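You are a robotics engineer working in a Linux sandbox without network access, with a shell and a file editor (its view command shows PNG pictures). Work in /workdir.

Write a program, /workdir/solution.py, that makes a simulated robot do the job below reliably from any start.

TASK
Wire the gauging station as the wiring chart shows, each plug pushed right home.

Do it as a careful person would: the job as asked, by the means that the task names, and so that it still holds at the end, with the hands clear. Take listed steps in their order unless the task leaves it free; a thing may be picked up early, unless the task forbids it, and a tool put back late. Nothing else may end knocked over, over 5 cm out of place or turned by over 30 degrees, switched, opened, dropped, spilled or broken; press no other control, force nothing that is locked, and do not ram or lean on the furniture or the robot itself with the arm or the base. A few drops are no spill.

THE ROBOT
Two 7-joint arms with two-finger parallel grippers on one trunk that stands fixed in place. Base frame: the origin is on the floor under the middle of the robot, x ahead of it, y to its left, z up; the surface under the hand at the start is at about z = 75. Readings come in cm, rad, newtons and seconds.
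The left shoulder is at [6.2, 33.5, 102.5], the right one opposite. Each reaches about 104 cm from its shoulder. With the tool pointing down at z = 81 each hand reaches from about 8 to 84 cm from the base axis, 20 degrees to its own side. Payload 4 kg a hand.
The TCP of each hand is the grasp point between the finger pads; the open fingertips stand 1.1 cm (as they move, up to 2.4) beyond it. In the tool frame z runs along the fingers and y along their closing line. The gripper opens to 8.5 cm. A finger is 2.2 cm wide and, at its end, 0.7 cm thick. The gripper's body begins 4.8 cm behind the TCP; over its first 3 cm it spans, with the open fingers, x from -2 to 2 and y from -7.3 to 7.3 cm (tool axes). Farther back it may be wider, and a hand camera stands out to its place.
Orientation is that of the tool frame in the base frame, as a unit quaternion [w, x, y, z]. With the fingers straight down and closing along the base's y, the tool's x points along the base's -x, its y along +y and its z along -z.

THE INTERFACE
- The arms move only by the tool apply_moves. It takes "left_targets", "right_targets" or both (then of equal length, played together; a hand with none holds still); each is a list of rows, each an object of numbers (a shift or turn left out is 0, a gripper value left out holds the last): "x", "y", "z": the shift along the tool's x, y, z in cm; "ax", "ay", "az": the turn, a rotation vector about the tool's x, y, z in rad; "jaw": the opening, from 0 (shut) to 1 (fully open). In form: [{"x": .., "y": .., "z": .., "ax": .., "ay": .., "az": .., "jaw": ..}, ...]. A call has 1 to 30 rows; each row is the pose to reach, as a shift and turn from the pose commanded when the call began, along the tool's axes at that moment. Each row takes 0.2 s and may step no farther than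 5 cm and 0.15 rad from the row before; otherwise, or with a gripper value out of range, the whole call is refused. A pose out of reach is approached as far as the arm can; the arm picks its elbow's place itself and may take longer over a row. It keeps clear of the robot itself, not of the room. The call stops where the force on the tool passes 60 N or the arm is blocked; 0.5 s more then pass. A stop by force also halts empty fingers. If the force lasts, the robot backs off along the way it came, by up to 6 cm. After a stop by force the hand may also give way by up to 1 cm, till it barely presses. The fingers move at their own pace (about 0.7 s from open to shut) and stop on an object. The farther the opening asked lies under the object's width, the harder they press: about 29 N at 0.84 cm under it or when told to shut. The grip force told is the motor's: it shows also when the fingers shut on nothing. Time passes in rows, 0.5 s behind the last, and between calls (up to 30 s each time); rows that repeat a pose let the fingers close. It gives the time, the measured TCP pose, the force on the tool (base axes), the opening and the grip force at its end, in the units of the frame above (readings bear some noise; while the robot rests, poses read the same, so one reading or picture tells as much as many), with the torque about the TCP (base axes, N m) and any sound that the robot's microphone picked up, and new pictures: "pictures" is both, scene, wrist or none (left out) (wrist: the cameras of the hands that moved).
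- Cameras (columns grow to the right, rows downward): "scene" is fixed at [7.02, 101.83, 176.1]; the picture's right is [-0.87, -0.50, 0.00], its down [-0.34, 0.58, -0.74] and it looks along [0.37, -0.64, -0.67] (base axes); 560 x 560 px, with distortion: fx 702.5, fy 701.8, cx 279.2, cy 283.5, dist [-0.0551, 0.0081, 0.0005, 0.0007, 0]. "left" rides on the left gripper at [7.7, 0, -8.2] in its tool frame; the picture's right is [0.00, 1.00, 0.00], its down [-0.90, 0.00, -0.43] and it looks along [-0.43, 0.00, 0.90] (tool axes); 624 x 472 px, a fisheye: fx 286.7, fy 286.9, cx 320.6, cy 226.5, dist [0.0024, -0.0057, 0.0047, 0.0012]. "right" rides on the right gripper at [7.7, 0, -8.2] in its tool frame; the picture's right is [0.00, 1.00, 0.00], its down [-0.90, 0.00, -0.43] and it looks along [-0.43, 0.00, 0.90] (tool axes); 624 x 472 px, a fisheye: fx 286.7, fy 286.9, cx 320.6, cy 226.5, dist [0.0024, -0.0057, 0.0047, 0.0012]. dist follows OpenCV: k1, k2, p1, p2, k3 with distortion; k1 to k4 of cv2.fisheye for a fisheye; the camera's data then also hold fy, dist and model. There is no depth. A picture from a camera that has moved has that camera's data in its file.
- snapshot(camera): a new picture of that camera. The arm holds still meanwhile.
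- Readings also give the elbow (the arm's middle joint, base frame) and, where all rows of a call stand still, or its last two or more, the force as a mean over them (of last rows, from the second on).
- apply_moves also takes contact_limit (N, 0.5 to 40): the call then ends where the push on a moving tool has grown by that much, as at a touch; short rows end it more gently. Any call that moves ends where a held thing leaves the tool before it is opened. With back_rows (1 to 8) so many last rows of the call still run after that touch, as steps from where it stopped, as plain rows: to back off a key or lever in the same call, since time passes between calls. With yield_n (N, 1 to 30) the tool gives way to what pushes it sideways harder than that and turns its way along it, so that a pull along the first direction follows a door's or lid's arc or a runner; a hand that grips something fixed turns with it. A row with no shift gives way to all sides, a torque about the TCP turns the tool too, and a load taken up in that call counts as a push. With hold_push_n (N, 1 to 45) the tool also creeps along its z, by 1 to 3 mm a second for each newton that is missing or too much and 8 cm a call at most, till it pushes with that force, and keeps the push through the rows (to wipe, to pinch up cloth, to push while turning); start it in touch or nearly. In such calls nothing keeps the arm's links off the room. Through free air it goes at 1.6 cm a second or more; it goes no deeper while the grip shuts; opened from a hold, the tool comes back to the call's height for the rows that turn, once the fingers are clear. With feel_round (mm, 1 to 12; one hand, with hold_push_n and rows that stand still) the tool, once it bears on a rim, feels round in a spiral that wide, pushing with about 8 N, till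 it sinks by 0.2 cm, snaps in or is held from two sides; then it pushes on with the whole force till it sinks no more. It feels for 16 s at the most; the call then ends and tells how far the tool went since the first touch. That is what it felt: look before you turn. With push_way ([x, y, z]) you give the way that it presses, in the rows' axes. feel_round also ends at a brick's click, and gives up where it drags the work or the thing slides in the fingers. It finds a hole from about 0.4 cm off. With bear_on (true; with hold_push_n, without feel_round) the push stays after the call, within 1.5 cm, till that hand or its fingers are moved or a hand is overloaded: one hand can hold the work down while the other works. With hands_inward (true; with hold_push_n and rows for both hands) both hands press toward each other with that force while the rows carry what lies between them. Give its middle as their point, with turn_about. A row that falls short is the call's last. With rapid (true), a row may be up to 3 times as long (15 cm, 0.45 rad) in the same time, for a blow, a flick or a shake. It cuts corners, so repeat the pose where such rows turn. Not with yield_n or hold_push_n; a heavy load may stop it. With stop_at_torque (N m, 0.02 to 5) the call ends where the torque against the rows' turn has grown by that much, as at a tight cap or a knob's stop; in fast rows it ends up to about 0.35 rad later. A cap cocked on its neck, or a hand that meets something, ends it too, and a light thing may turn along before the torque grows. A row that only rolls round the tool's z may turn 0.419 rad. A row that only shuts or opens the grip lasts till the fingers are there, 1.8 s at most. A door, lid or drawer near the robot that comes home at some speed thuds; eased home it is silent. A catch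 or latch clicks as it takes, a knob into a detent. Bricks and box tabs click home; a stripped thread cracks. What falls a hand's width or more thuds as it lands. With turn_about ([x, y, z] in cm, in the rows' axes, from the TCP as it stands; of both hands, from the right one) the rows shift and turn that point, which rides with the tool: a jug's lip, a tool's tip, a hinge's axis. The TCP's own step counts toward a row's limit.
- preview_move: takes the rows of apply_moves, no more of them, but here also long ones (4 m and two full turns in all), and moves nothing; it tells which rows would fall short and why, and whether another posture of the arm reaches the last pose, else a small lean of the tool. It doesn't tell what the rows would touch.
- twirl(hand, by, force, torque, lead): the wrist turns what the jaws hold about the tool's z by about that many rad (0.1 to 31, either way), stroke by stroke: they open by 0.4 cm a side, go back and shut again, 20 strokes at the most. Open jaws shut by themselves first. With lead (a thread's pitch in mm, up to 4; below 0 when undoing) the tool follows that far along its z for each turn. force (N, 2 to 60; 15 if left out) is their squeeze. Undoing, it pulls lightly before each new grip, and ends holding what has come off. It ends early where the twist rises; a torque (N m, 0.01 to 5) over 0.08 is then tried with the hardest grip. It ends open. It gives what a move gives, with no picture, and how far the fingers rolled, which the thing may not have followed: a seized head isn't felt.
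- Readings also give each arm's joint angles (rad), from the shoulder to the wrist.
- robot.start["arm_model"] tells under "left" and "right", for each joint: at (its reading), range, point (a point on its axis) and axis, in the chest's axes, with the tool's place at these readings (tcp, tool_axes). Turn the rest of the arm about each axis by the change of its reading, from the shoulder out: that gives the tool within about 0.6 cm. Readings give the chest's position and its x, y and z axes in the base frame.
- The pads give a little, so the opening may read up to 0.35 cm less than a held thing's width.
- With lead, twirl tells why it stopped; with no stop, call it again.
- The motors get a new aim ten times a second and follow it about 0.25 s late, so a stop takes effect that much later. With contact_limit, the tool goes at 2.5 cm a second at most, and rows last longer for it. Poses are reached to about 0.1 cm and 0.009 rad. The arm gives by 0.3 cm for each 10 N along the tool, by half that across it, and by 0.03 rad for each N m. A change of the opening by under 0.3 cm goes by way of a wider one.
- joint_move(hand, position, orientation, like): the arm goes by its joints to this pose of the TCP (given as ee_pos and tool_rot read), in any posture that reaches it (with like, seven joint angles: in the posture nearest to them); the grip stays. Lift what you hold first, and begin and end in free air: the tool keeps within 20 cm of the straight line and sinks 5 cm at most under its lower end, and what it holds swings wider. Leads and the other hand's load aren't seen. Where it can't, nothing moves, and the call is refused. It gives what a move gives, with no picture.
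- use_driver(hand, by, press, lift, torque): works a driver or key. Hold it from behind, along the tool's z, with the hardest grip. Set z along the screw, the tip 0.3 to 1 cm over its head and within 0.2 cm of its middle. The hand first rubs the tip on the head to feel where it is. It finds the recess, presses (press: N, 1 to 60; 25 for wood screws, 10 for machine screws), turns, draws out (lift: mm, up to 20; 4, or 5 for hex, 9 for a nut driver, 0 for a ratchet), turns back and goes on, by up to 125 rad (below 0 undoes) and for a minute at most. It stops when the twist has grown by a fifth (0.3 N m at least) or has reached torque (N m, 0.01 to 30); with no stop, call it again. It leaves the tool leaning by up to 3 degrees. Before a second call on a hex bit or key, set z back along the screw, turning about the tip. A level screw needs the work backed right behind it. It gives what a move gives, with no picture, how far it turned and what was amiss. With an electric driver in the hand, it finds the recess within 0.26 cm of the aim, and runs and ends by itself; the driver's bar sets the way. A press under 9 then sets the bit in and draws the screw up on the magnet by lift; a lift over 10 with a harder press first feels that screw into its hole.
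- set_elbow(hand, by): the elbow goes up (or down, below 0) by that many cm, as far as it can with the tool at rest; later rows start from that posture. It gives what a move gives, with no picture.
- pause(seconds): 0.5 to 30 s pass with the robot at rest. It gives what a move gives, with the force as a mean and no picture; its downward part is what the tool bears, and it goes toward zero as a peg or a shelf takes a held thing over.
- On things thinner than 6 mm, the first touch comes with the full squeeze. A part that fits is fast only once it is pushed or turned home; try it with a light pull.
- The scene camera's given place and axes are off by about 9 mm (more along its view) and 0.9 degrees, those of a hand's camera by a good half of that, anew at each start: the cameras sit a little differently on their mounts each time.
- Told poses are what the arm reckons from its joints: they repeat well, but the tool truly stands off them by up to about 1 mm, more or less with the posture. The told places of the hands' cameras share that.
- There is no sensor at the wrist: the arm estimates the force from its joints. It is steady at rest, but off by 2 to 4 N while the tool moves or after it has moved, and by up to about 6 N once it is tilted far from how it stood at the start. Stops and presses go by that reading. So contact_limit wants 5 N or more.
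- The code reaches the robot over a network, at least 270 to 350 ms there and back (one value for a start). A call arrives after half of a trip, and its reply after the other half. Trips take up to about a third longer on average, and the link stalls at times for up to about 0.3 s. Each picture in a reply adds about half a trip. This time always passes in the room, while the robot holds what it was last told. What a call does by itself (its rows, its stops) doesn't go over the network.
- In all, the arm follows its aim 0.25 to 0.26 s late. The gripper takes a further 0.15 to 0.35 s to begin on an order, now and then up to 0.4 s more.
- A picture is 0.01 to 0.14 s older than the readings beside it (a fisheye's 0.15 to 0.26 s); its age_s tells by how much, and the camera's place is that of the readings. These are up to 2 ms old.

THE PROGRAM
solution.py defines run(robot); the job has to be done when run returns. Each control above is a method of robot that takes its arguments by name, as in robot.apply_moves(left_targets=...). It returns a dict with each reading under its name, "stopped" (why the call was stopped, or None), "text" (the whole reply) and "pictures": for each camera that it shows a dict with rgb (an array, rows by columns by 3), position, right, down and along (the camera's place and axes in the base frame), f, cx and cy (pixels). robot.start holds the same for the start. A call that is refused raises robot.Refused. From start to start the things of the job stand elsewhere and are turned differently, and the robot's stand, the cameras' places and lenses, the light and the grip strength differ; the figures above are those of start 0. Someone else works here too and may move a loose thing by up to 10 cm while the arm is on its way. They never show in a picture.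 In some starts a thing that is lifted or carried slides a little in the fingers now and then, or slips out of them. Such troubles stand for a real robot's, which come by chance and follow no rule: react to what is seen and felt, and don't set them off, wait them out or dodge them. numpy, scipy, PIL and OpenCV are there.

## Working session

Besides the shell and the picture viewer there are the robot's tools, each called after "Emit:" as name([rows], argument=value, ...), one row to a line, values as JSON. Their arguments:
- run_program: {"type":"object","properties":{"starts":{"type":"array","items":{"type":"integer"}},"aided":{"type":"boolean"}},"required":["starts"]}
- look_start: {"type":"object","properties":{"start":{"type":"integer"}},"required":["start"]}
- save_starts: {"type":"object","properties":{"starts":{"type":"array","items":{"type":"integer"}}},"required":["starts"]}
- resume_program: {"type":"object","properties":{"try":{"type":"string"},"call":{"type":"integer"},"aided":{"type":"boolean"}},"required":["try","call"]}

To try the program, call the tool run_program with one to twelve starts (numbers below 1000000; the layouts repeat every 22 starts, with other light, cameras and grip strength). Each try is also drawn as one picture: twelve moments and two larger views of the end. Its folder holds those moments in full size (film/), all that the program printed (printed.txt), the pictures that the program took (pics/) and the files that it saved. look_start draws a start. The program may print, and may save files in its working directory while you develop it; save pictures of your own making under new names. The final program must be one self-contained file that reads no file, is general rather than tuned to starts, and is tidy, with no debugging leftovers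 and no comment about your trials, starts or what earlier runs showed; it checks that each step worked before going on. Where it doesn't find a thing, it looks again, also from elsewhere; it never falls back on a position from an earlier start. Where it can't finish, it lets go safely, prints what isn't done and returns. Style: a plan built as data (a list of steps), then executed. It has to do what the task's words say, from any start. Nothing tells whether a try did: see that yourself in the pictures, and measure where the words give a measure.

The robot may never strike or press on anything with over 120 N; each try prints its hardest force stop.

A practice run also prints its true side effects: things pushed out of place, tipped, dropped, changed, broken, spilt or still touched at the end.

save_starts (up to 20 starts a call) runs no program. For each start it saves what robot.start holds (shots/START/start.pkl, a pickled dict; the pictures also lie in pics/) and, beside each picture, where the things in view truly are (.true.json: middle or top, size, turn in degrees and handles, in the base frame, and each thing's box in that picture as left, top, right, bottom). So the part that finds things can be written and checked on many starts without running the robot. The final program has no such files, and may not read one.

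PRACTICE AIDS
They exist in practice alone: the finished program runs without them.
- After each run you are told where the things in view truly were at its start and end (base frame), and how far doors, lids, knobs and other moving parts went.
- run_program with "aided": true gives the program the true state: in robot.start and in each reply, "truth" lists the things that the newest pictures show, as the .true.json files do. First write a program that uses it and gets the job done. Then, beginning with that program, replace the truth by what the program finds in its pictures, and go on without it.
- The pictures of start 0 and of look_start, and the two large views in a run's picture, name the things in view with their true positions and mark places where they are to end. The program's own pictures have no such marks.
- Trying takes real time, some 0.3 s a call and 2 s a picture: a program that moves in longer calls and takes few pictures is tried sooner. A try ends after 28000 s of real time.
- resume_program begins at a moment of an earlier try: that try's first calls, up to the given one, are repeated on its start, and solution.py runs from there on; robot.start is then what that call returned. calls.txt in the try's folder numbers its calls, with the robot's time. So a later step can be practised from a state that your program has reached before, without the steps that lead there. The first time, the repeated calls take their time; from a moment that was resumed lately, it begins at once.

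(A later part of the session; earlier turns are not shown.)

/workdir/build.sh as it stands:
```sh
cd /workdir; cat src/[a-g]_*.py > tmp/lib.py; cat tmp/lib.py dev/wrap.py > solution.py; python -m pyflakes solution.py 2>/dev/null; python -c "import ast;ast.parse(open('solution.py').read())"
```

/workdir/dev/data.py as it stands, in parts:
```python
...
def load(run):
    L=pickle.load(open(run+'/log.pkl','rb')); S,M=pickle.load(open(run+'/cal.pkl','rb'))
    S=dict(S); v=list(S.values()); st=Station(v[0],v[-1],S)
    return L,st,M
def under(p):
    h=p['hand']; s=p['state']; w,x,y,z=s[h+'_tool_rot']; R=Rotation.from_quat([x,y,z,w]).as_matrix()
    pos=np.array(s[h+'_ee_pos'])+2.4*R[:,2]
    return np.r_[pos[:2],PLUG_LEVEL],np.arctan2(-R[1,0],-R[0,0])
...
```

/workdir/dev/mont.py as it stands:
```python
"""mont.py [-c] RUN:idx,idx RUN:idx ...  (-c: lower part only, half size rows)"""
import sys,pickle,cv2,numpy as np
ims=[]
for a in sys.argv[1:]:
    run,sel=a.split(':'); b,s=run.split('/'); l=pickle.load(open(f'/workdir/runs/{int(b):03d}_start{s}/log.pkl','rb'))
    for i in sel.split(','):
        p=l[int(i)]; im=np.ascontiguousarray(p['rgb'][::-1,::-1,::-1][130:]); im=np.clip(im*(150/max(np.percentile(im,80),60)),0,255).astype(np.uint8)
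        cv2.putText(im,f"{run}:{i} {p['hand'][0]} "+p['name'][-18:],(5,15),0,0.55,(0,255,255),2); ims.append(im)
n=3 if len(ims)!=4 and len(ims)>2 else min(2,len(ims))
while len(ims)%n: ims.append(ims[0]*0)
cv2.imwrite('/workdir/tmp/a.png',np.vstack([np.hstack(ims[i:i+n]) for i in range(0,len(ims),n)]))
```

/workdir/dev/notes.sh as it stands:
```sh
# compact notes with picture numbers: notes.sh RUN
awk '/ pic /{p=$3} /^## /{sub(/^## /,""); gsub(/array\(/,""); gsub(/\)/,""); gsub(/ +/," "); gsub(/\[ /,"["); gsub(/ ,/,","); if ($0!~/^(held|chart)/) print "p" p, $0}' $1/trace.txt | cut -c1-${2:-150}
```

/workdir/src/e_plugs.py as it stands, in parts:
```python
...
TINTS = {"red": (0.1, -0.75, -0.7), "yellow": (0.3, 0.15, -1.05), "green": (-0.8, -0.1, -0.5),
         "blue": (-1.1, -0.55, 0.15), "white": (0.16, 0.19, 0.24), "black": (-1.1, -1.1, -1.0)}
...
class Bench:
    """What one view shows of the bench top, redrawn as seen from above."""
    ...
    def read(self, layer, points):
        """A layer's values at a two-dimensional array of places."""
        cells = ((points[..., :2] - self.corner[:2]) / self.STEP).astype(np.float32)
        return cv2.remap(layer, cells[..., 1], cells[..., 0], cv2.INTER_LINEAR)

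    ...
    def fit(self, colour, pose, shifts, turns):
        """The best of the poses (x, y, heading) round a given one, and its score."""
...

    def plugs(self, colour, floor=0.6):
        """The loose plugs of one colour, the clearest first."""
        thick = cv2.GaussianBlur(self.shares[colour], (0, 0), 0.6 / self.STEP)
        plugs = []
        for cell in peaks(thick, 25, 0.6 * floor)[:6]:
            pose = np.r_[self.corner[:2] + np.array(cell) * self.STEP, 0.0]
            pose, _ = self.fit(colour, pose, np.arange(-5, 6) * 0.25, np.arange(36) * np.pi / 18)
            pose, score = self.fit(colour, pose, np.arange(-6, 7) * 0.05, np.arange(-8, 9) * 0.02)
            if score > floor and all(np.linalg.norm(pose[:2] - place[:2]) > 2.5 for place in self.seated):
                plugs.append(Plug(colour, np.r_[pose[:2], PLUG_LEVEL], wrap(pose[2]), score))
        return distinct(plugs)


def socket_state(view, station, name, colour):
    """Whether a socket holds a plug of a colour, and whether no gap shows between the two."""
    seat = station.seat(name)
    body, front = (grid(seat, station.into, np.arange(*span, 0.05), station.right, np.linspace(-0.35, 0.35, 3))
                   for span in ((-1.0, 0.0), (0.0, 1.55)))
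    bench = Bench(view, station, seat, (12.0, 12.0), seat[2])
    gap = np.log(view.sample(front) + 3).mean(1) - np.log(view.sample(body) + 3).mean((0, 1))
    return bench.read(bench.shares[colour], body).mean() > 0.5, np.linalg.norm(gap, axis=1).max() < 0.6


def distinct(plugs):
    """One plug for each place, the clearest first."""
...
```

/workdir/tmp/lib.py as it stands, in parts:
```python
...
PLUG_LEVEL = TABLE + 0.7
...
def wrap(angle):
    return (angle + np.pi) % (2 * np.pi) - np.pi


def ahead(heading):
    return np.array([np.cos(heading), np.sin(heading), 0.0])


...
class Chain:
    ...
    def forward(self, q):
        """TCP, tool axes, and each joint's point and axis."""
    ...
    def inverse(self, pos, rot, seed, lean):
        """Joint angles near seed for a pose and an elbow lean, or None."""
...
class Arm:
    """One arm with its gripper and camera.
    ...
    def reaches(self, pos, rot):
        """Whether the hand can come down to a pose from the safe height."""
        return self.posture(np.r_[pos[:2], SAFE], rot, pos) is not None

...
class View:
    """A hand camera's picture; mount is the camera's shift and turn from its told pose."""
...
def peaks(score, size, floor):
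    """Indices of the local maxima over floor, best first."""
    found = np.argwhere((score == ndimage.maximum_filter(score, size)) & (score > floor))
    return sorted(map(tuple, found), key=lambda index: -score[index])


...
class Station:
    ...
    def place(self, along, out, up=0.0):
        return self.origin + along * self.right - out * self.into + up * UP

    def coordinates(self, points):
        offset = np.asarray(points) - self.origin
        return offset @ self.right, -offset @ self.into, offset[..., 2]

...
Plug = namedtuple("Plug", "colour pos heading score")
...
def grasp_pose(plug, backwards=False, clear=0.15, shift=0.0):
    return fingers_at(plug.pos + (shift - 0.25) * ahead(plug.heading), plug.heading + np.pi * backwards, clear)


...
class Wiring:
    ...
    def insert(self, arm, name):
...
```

View /workdir/tmp/a.png

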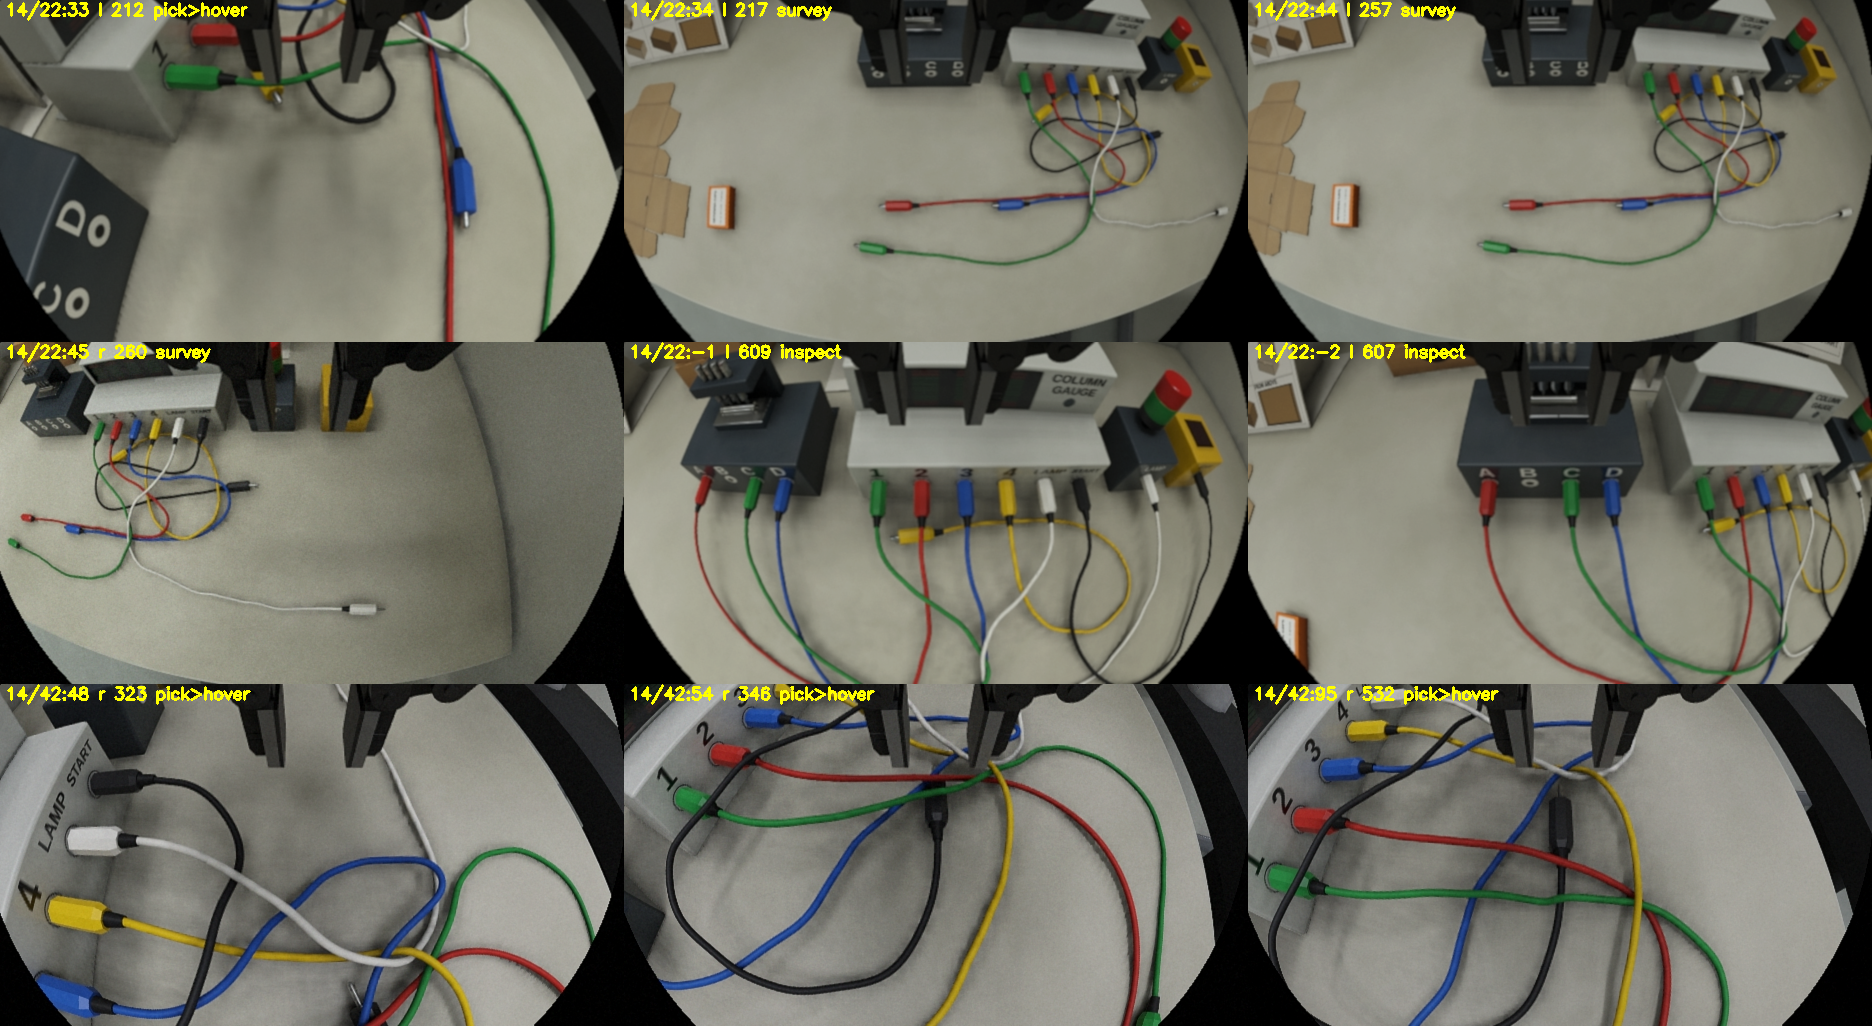

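```bash
cd /workdir && sh dev/notes.sh runs/014_start35 110 | grep blue | grep -v 'cannot get' | head -9; sh dev/notes.sh runs/014_start27 110 | grep -A1 'white signal' | head -4;  sh dev/notes.sh runs/014_start43 110 | grep -A1 'red probe\|green unit\|yellow probe' | awk '!s[$2 $3 $4 $5]++' | head -12; sh dev/notes.sh runs/014_start37 110 | grep -A4 'black unit start\|white unit lamp' | awk '!s[$2 $3 $4 $5]++' | head -12; python dev/mont.py 14/35:-1,-3 14/26:16,-1 14/43:-1,-6
```

```text
p15 draw out blue [[72.92, 15.16, -1.77, 0.93], [19.23, 3.97, 1.32, 0.82]]
p15 rake blue [19.23 3.97 1.32] 0.0
p16 draw out blue [[18.44, 8.38, 1.57, 0.97], [72.92, 15.16, -1.77, 0.93]]
p20 blue unit 3 [[73., 15.11, -1.77, 0.98], [18.44, 8.38, 1.57, 0.97]]
p21 hover blue ([-0.1, -0.15, 0. ], -0.04, 0.98
p33 blue probe D [[18.44, 8.38, 1.57, 0.97]]
p34 hover blue None
p34 the blue plug is not where it can be taken
p35 blue probe D [[23.09, 6.96, 0.81, 0.75]]
p41 white signal lamp [[63.14, 30.17, -1.67, 0.92]]
p41 the white plug is not where it can be taken
p41 white signal lamp [[63.14, 30.17, -1.67, 0.92]]
p41 the white plug is not where it can be taken
p25 green unit 1 [[61.28, 30.26, -1.55, 0.97], [6.29, 32.55, 1.65, 0.92]]
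p25 the left arm finds no way to [31. -35. 91.]
p26 hover green ([-0.15, -0.15, 0. ], 0.04, 0.97
--
p29 hover green ([-0.2, -0.1, 0. ], 0.02, 0.97
p31 green unit 1 [[61.33, 30.21, -1.53, 0.96], [6.34, 32.5, 1.65, 0.92]]
p32 hover green ([-0.3, -0.1, 0. ], 0.0, 0.97
p41 yellow probe B [[-22.89, 21.65, -3.04, 0.73]]
p42 hover yellow None
p43 yellow probe B [[-22.94, 21.65, -3.05, 0.73]]
p47 yellow probe B [[-22.84, 21.75, -3.05, 0.72]]
p54 red probe A [[-3.6, 24.38, 1.75, 0.94]]
p16 black unit start [[-11.52, 3.57, 1.32, 0.92], [42.88, 13.12, -1.83, 0.95]]
p17 hover black ([-0.1, -0.15, 0. ], -0.07, 0.91
p17 cover 0.0 beside 0.0
p17 closed 0.15 -0.04 1.4
p18 insert unit start True [0.31 -0.12 0.13]
--
p25 white unit lamp [[10.15, 23.85, 1.44, 0.9 ], [64.61, 32.49, -1.73, 0.97]]
p26 hover white ([0.05, 0.35, 0. ], 0.02, 0.91
p26 cover 0.0 beside 1.0
p26 closed 0.45 -0.02 1.4
p27 insert unit lamp False [0.05 -0.11 0.22]
```

View /workdir/tmp/a.png

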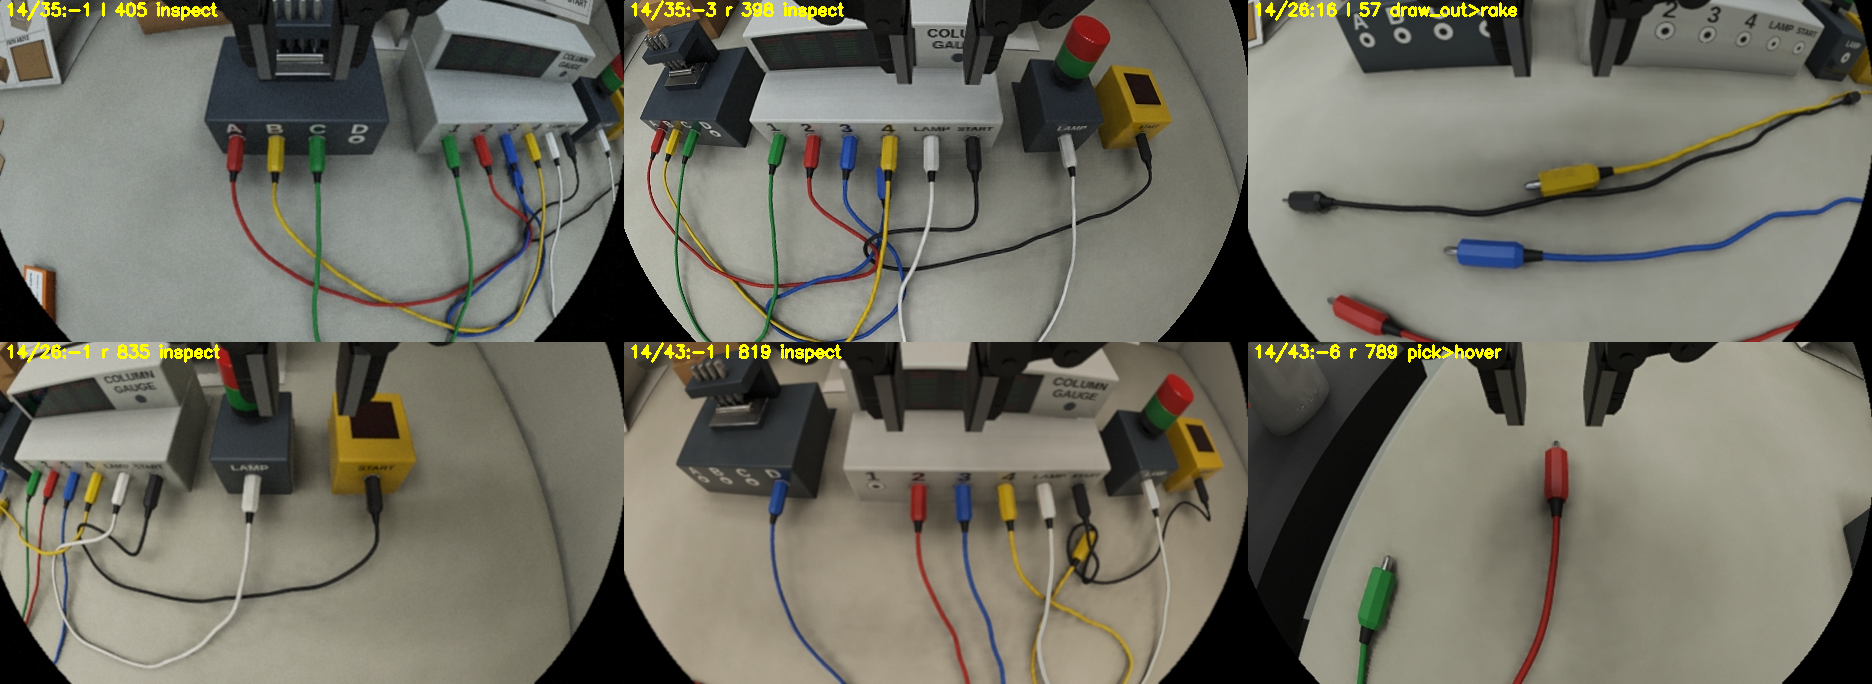

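```bash
cd /workdir && cat > tmp/t21.py <<'E'
import sys; sys.path.insert(0,'dev')
from data import *
class Rb: start=pickle.load(open('shots/21/start.pkl','rb'))
A={h:Arm(Rb,h) for h in ('left','right')}
c=A['right'].chain; print(c.limit.T, c.points[1], np.linalg.norm(c.tcp-c.points[5]))
for q3 in (2.2,2.4,c.limit[3,1]):
    q=np.zeros(7); q[3]=q3; p=c.forward(q)[2]; print(q3,np.linalg.norm(p[5]-p[1]))
for hand,P,hd in (('right',(31.1,-36.1),-1.57),('right',(29.2,-37),-1.57),('left',(29,18.8),1.6),('left',(33,34),1.6),('left',(37,28.6),1.75)):
  a=A[hand]
  for back in (0,1):
    pos,rot=grasp_pose(Plug('',np.r_[P,75.7],hd,1),back)
    w=pos-rot[:,2]*np.linalg.norm(c.tcp-c.points[5])
    print(hand,P,back,'dist %.1f'%np.linalg.norm(w-a.chain.points[1]),[a.chain.inverse(pos,rot,a.seed,l) for l in (0.3,1.0)],a.reaches(pos,rot))
E
python tmp/t21.py; grep -h REFUSED runs/014_*/trace.txt | cut -c1-200 | sort | uniq -c; grep -A5 -m1 REFUSED runs/014_start43/trace.txt | cut -c1-330
```

```text
[[-3.05 -2.2  -3.05  0.03 -3.05 -2.04 -3.05]
 [ 3.05  2.2   3.05  2.53  3.05  2.04  3.05]] [  6.02 -33.55 102.49] 30.95003231016083
2.2 34.6609146661522
2.4 28.418180879021207
2.53073 24.31854226486558
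right (31.1, -36.1) 0 dist 26.0 [array([ 0.59,  0.57,  0.6 ,  2.49,  2.59, -0.21, -1.1 ]), array([ 1.02,  0.99,  1.4 ,  2.51,  1.88, -0.82, -0.24])] False
right (31.1, -36.1) 1 dist 27.2 [array([ 0.08,  0.58,  0.59,  2.45,  2.07, -0.56,  3.04]), array([ 0.5 ,  1.  ,  1.39,  2.46,  1.89, -1.22, -2.91])] False
right (29.2, -37) 0 dist 24.1 [array([ 0.57,  0.56,  0.61,  2.56,  2.41, -0.16, -0.88]), array([ 0.99,  0.98,  1.42,  2.57,  1.84, -0.8 , -0.13])] False
right (29.2, -37) 1 dist 25.8 [array([ 0.02,  0.57,  0.6 ,  2.49,  2.05, -0.55,  3.14]), array([ 0.45,  0.99,  1.4 ,  2.5 ,  1.9 , -1.2 , -2.81])] False
left (29, 18.8) 0 dist 32.2 [array([ 0.37,  0.63, -0.5 ,  2.28, -2.35, -0.61, -3.13]), array([-0.05,  1.05, -1.26,  2.27, -1.93, -1.2 ,  2.67])] False
left (29, 18.8) 1 dist 24.9 [array([-0.06,  0.58, -0.52,  2.5 , -2.  , -0.1 ,  0.03]), array([-0.48,  1.02, -1.29,  2.49, -1.64, -0.79, -0.4 ])] False
left (33, 34) 0 dist 28.5 [array([-0.17,  0.6 , -0.51,  2.39, -2.07, -0.54, -2.89]), array([-0.59,  1.03, -1.28,  2.38, -1.8 , -1.2 ,  3.05])] False
left (33, 34) 1 dist 28.2 [array([-0.65,  0.6 , -0.51,  2.39, -2.82, -0.27,  1.44]), array([-1.07,  1.03, -1.28,  2.38, -1.88, -0.81,  0.44])] True
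left (37, 28.6) 0 dist 34.7 [array([-0.02,  0.65, -0.48,  2.19, -2.33, -0.64, -2.87]), array([-0.43,  1.06, -1.24,  2.18, -1.89, -1.23,  2.97])] False
left (37, 28.6) 1 dist 30.4 [array([-0.44,  0.62, -0.5 ,  2.32, -2.79, -0.25,  1.07]), array([-0.86,  1.04, -1.27,  2.31, -1.83, -0.81,  0.1 ])] True
     15 REFUSED joint_move it found no way there; nothing moved pick>hover>go_above>travel
      1 REFUSED joint_move it found no way there; nothing moved survey>travel
REFUSED joint_move it found no way there; nothing moved pick>hover>go_above>travel
150 381.0 apply left [ 31.51 -33.22  91.35] F [1.4 0.5 1.5] w 2.48 lean 0.76 ey 5 pick>hover>go_above>travel ['left hand out of reach, approached as far as the arm can: row 6 (row 6: the arm would meet the other arm; short by 2.3 cm and 0.052 rad)']
## the left arm finds no way to [ 31. -35.  91.]
151 382.7 apply left [ 31.53 -33.2   91.42] F [1.7 1.1 1. ] w 2.48 lean 0.76 ey 5 recover>release 
152 384.2 apply left [ 31.49 -33.17  94.31] F [ 2.7 -0.5  0.6] w 2.48 lean 0.77 ey 5 recover>release ['left hand out of reach, approached as far as the arm can: row 3 (row 3: the arm would meet the other arm; short by 1.1 cm and 0.0 rad)']
## green unit 1 [array([61.28, 30.26, -1.55,  0.97]), array([ 6.29, 32.55,  1.65,  0.92])]
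```

```bash
cd /workdir && for s in 42 30 37; do sh dev/notes.sh runs/014_start$s 110 | grep -B3 'insert.*False' | grep 'insert\|closed'; done; sh dev/notes.sh runs/014_start37 110 | grep -B3 -m1 'keeps the';  sh dev/notes.sh runs/014_start37 110 | grep -B1 -m1 'white plug is not'; sh dev/notes.sh runs/014_start25 110 | grep -B2 'keeps the\|alone\|stopped' | cut -c1-90; grep -h 'insert.*True' runs/014_*/trace.txt | sed 's/.*\[//; s/\]//' | python -c "
import sys,numpy as np; a=np.array([l.split() for l in sys.stdin],float); print(len(a),np.percentile(a,[0,5,50,95,100],axis=0))"; grep -h '## closed' runs/014_*/trace.txt | awk '{print $5}' | sort -n | uniq -c | tr '\n' ';'
```

```text
p32 closed 0.15 -0.0 1.4
p33 insert unit 2 False [0.14 0.03 0.12]
p25 closed 0.15 0.23 1.47
p26 insert unit start False [-0.25 0.02 0.2 ]
p60 closed 0.45 0.01 1.41
p61 insert unit 3 False [0.64 0.04 0.57]
p26 closed 0.45 -0.02 1.4
p27 insert unit lamp False [0.05 -0.11 0.22]
p65 closed 0.15 0.01 1.4
p66 insert start sensor False [-0.2 -0.04 0.8 ]
p30 black start sensor [[39.58, 14.82, -2.31, 0.79]]
p31 hover black ([0., 0.05, 0. ], -0.04, 0.76
p31 cover 0.0 beside 0.0
p31 something keeps the fingers off the black plug
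p53 white signal lamp [[61.51, 32.09, -1.77, 0.95]]
p53 the white plug is not where it can be taken
p39 hover black ([-0.05, 0.15, 0. ], -0.09, 0.72
p39 cover 0.01 beside 1.0
p39 something keeps the fingers off the black plug
--
p41 cover 0.0 beside 1.0
p41 closed 0.45 0.84 0.32
p41 the fingers did not get the black plug alone
--
p44 cover 0.01 beside 1.0
p44 closed 0.45 0.68 0.32
p44 the fingers did not get the black plug alone
--
p59 cover 0.0 beside 0.0
p59 closed 0.15 0.39 1.4
p59 the right arm was stopped: stopped (right hand: the held thing left the tool; the comm
135 [[ 0.02  -0.12  -0.14 ]
 [ 0.217 -0.08   0.007]
 [ 0.33   0.01   0.09 ]
 [ 0.463  0.12   0.15 ]
 [ 0.81   0.18   0.44 ]]
      1 0.24;      3 0.32;     11 1.39;     99 1.4;     37 1.41;      1 1.43;      1 1.44;      1 1.47;      1 1.48;
```

```bash
cd /workdir && grep -B1 'insert unit 2 False' runs/014_start42/trace.txt | cut -c1-260;  grep -B1 'insert unit 3 False' runs/014_start30/trace.txt | cut -c1-260; python dev/mont.py 14/42:33 14/30:61,60 14/37:31,66 14/25:39
```

```text
200 502.5 apply right [64.35 10.11 81.21] F [-1.5  0.1 -0.3] w 1.4 lean 0.56 ey -4 insert ['the right tool went since the first touch: [0.49, 0.12, 0.17]', 'stopped in row 3 (right hand): it sank and bears again, or is held from two sides; the commanded pose i
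## insert unit 2 False [0.14 0.03 0.12]
409 968.1 apply right [70.06 -8.89 81.95] F [-2.1 -2.1 -0.7] w 1.41 lean 0.52 ey -13 insert ['the right tool went since the first touch: [0.66, 0.14, 0.65]', 'stopped in row 3 (right hand): it sank and bears again, or is held from two sides; the commanded pose
## insert unit 3 False [0.64 0.04 0.57]
```

View /workdir/tmp/a.png

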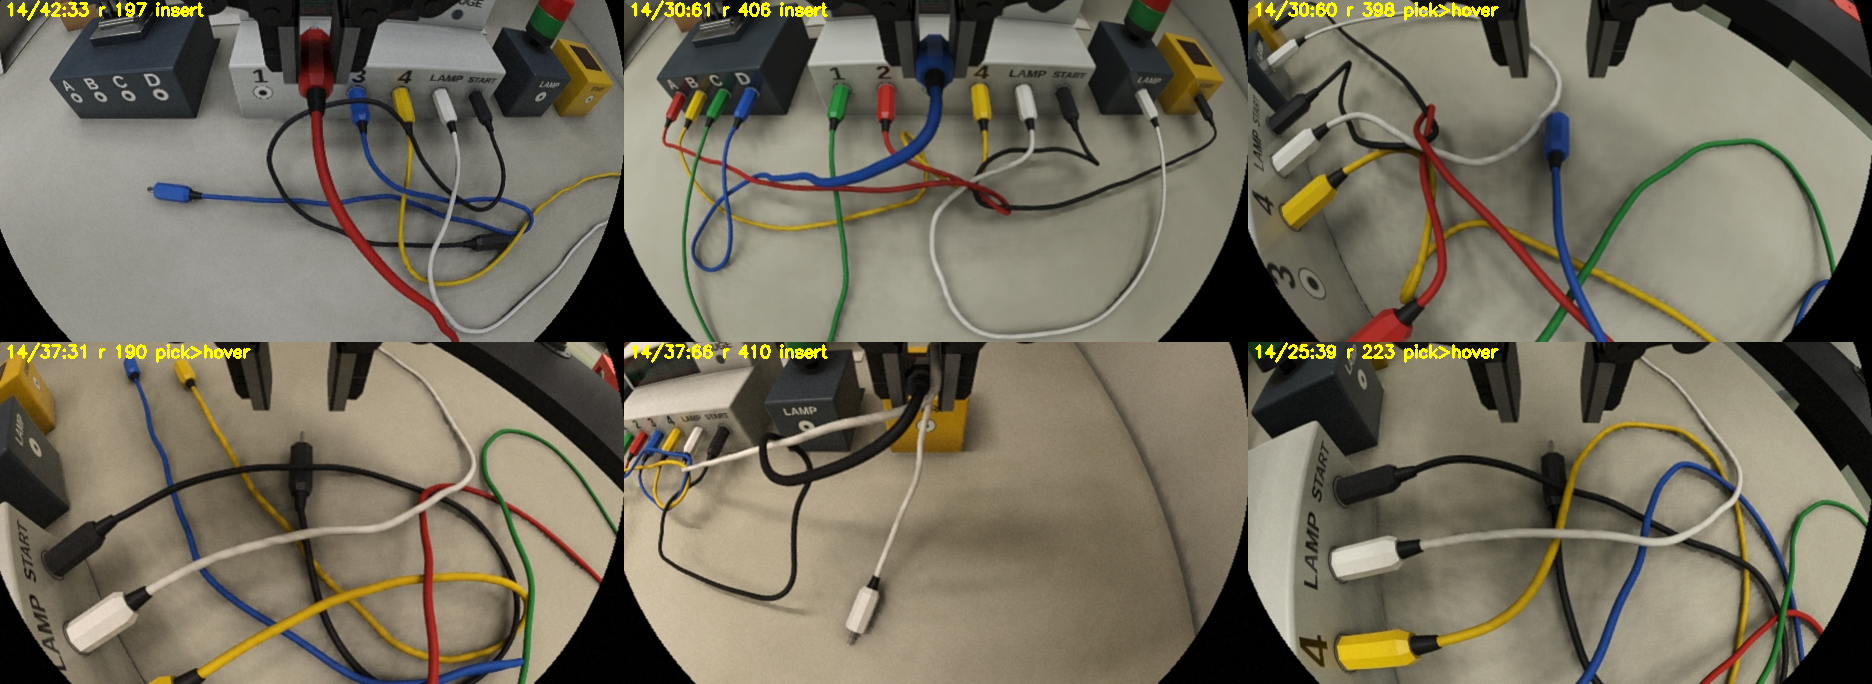

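```bash
cd /workdir && python - <<'E'
s=open('/workdir/src/e_plugs.py').read()
a=s.index('    def plugs(self'); b=s.index('def socket_state')
s=s[:a]+'''    def cable(self, layer, pose):
        """How clearly (0 to 1) a layer shows a cable that leaves the tail of a plug, straight or bent."""
        swing, bend = (values.reshape(-1, 1) for values in np.meshgrid(np.linspace(-0.5, 0.5, 9), np.linspace(-0.3, 0.3, 11)))
        headings = pose[2] + swing + bend * np.arange(0.0, 6.0, 0.25)
        steps = 0.25 * np.stack([np.cos(headings), np.sin(headings)], -1)
        return self.read(layer, pose[:2] - 2.8 * ahead(pose[2])[:2] - steps.cumsum(1)).mean(1).max()

    def plugs(self, colour, floor=0.6):
        """The loose plugs of one colour, the clearest first."""
        thick = cv2.GaussianBlur(self.shares[colour], (0, 0), 0.6 / self.STEP)
        thin = np.where(self.seen, cv2.dilate(self.shares[colour], np.ones((3, 3))), np.float32(0.6))
        plugs = []
        for cell in peaks(thick, 25, 0.6 * floor)[:6]:
            pose = np.r_[self.corner[:2] + np.array(cell) * self.STEP, 0.0]
            pose, _ = self.fit(colour, pose, np.arange(-5, 6) * 0.25, np.arange(36) * np.pi / 18)
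            for way in (0.0, np.pi):
                fine, score = self.fit(colour, pose + [0, 0, way], np.arange(-8, 9) * 0.07, np.arange(-6, 7) * 0.03)
                DBG.append((colour, fine, score, self.cable(thin, fine)))
                score -= 0.3 * max(0.9 - self.cable(thin, fine), 0.0)
                if score > floor and all(np.linalg.norm(fine[:2] - place[:2]) > 2.5 for place in self.seated):
                    plugs.append(Plug(colour, np.r_[fine[:2], PLUG_LEVEL], wrap(fine[2]), score))
        return distinct(plugs)


'''+s[b:]
open('/workdir/src/e_plugs.py','w').write(s)
E
sh build.sh; cat > tmp/t22.py <<'E'
import sys; sys.path.insert(0,'dev')
import data
from data import *
data.DBG=DBG=[]
def show_(run,i,col,centre=None):
    L,st,M=load('runs/014_start%d'%run); p=L[i]; st.seated=p['seated']; v=View(p,M[p['hand']]); DBG.clear()
    b=Bench(v,st,under(p)[0],(12,12)) if 'hover' in p['name'] else Bench(v,st,st.place(st.coordinates(v.pos)[0],16),(22,40))
    t=time.time(); b.plugs(col)
    print(run,i,col,'%.2fs'%(time.time()-t),' | '.join('(%.0f,%.0f,%.1f) %.2f c%.2f'%(*st.coordinates(np.r_[f[:2],75])[:2],wrap(f[2]),s,c) for _,f,s,c in DBG if s>0.55))
for a in [(22,34,'yellow'),(22,44,'black'),(22,45,'black'),(22,46,'black'),(22,47,'black'),(42,95,'black'),(42,96,'black'),(42,54,'black'),(37,31,'black'),(25,39,'black')]: show_(*a)
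for run in (22,25,26,27,29,32,35,37,41,42,43,30):
    L,st,M=load('runs/014_start%d'%run); i=[k for k,p in enumerate(L) if 'survey' in p['name']][:2]
    o=[]
    for k in i:
        p=L[k]; v=View(p,M[p['hand']]); b=Bench(v,st,st.place(st.coordinates(v.pos)[0],16),(22,40))
        for c in TINTS: o+=['%s%.0f'%(c[0] if c!='black' else 'k',q.score*100) for q in b.plugs(c,0.45)]
    print(run,' '.join(o))
E
python tmp/t22.py
```

```text
22 34 yellow 0.39s (25,5,2.2) 0.71 c0.46 | (25,5,-1.0) 0.57 c0.00 | (-23,22,-3.0) 0.73 c0.35 | (-23,19,0.1) 0.71 c0.49
22 44 black 0.32s 
22 45 black 0.16s (47,9,-1.4) 0.64 c0.92 | (41,1,-1.7) 0.56 c0.68
22 46 black 0.32s (-7,-4,0.8) 0.64 c0.71
22 47 black 0.23s (47,9,-1.4) 0.63 c0.96 | (41,2,-0.1) 0.65 c0.88
42 95 black 0.26s (28,16,1.5) 0.75 c0.60 | (29,16,-1.5) 0.69 c0.92
42 96 black 0.44s (29,16,-1.5) 0.84 c0.64 | (28,16,1.8) 0.56 c0.48 | (28,4,1.1) 0.57 c0.95 | (31,6,-1.8) 0.55 c0.54
42 54 black 0.32s (28,15,-1.3) 0.65 c1.00
37 31 black 0.47s (40,15,-2.3) 0.76 c0.87 | (44,4,-0.2) 0.60 c1.00 | (35,18,1.9) 0.61 c1.00
25 39 black 0.40s (44,2,0.1) 0.74 c1.00 | (41,11,-2.0) 0.72 c0.80 | (30,20,2.1) 0.63 c0.90 | (31,20,2.1) 0.60 c0.88
22 r93 y73 y53 g93 b89 w93 k95 r92 y64 y57 g81 b72 w79 w53 k91
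25 r90 y82 g95 b88 w95 w59 k96 r94 r84 y76 y64 y61 g94 b82 w86 k93 k87 k47
26 r93 y64 y57 y54 g94 b76 w75 k92 r95 y68 g91 b83 w84 k84
27 r94 y74 y65 y59 g96 b83 w88 w52 k79 r94 y86 g91 b87 w91 k92
29 r94 y77 g96 b78 w88 w48 k95 k51 k49 r94 r45 y82 g96 b89 w87 k91
32 r84 y58 y51 y49 g73 b59 w69 w67 w54 w50 k82 r93 y76 g94 b84 b56 w88 w54 k92
35 r91 y87 g94 b93 b80 w91 k89 k48 k47 r93 r78 y72 g94 b73 w85 w45 k94
37 r96 y78 g93 b78 w90 w49 k91 k91 k54 k47 k46 r93 y76 g95 b83 w95 w52 w45 k94
41 r95 y74 g95 b87 w87 k95 k49 k47 r91 y72 g90 b86 b72 w92 k89
42 r96 y69 y55 y51 g96 b77 w85 k93 k91 r93 y71 y59 g96 b87 w96 w85 k94
43 r94 y65 y59 y57 g84 b68 w79 k93 k88 r92 y84 y48 g96 b91 w89 w49 k97
30 r83 y74 g92 b87 w93 w52 k91 r91 r82 y69 g89 b71 w64 w48 k94
```

```bash
cd /workdir && ls -la . src dev tmp | head -120 && wc -l src/*.py && cat build.sh
```

```text
.:
total 100
drwxr-xr-x  9 agent agent  4096 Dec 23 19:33 .
drwxr-xr-x 22 root  root   4096 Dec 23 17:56 ..
-rw-r--r--  1 agent agent   193 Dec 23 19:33 build.sh
drwxr-xr-x  2 agent agent  4096 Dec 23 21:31 dev
drwxr-xr-x  2 agent agent  4096 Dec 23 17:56 pics
drwxr-xr-x 53 agent agent  4096 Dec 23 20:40 runs
drwxr-xr-x 26 agent agent  4096 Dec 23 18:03 shots
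-rw-r--r--  1 agent agent 61052 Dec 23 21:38 solution.py
drwxr-xr-x  2 agent agent  4096 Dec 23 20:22 src
drwxr-xr-x  3 agent agent  4096 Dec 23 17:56 start0
drwxr-xr-x  2 agent agent  4096 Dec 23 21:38 tmp

dev:
total 40
drwxr-xr-x 2 agent agent 4096 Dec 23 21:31 .
drwxr-xr-x 9 agent agent 4096 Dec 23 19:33 ..
-rw-r--r-- 1 agent agent 3639 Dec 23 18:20 base.py
-rw-r--r-- 1 agent agent 1359 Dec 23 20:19 data.py
-rw-r--r-- 1 agent agent 2321 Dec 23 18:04 geo.py
-rw-r--r-- 1 agent agent 1576 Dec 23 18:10 kin.py
-rw-r--r-- 1 agent agent 2149 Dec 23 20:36 mock.py
-rw-r--r-- 1 agent agent  750 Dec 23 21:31 mont.py
-rw-r--r-- 1 agent agent  253 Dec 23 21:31 notes.sh
-rw-r--r-- 1 agent agent 2778 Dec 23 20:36 wrap.py

src:
total 84
drwxr-xr-x 2 agent agent  4096 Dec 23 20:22 .
drwxr-xr-x 9 agent agent  4096 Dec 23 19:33 ..
-rw-r--r-- 1 agent agent  1177 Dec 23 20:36 a_head.py
-rw-r--r-- 1 agent agent  9706 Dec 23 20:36 b_arm.py
-rw-r--r-- 1 agent agent  2727 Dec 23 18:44 c_view.py
-rw-r--r-- 1 agent agent  6659 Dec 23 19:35 d_station.py
-rw-r--r-- 1 agent agent  8920 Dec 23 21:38 e_plugs.py
-rw-r--r-- 1 agent agent  4377 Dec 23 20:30 f_chart.py
-rw-r--r-- 1 agent agent 24708 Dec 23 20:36 g_job.py

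tmp:
total 7704
drwxr-xr-x 2 agent agent    4096 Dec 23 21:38 .
drwxr-xr-x 9 agent agent    4096 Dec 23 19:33 ..
-rw-r--r-- 1 agent agent 1894246 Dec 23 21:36 a.png
-rw-r--r-- 1 agent agent   11353 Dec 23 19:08 cal.pkl
-rw-r--r-- 1 agent agent   20014 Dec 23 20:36 g_job_013.py
-rw-r--r-- 1 agent agent   58274 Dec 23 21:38 lib.py
-rw-r--r-- 1 agent agent   17154 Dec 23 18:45 lib2.py
-rw-r--r-- 1 agent agent    1157 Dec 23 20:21 lying_on.txt
-rw-r--r-- 1 agent agent 2860813 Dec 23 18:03 m0.png
-rw-r--r-- 1 agent agent 2894828 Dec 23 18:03 m1.png
-rw-r--r-- 1 agent agent    1174 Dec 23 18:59 run1.py
-rw-r--r-- 1 agent agent    3975 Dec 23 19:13 run2.py
-rw-r--r-- 1 agent agent    1009 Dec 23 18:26 st.py
-rw-r--r-- 1 agent agent     750 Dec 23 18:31 t.py
-rw-r--r-- 1 agent agent     980 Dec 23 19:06 t1.py
-rw-r--r-- 1 agent agent     569 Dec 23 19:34 t10.py
-rw-r--r-- 1 agent agent     947 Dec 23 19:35 t11.py
-rw-r--r-- 1 agent agent     873 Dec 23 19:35 t12.py
-rw-r--r-- 1 agent agent    1195 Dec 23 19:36 t13.py
-rw-r--r-- 1 agent agent     750 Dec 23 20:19 t14.py
-rw-r--r-- 1 agent agent     525 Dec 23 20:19 t15.py
-rw-r--r-- 1 agent agent     877 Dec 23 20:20 t16.py
-rw-r--r-- 1 agent agent     552 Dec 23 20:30 t17.py
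-rw-r--r-- 1 agent agent     719 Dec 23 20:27 t18.py
-rw-r--r-- 1 agent agent     668 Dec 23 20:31 t19.py
-rw-r--r-- 1 agent agent     612 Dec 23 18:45 t2.py
-rw-r--r-- 1 agent agent     649 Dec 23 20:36 t20.py
-rw-r--r-- 1 agent agent     793 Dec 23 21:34 t21.py
-rw-r--r-- 1 agent agent    1143 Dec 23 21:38 t22.py
-rw-r--r-- 1 agent agent    1100 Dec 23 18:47 t3.py
-rw-r--r-- 1 agent agent     870 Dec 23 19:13 t4.py
-rw-r--r-- 1 agent agent    1280 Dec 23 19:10 t5.py
-rw-r--r-- 1 agent agent     771 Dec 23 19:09 t6.py
-rw-r--r-- 1 agent agent     611 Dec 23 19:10 t7.py
-rw-r--r-- 1 agent agent     760 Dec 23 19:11 t8.py
-rw-r--r-- 1 agent agent     948 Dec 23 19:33 t9.py
   50 src/a_head.py
  200 src/b_arm.py
   65 src/c_view.py
  141 src/d_station.py
  153 src/e_plugs.py
   72 src/f_chart.py
  484 src/g_job.py
 1165 total
cd /workdir; cat src/[a-g]_*.py > tmp/lib.py; cat tmp/lib.py dev/wrap.py > solution.py; python -m pyflakes solution.py 2>/dev/null; python -c "import ast;ast.parse(open('solution.py').read())"
```

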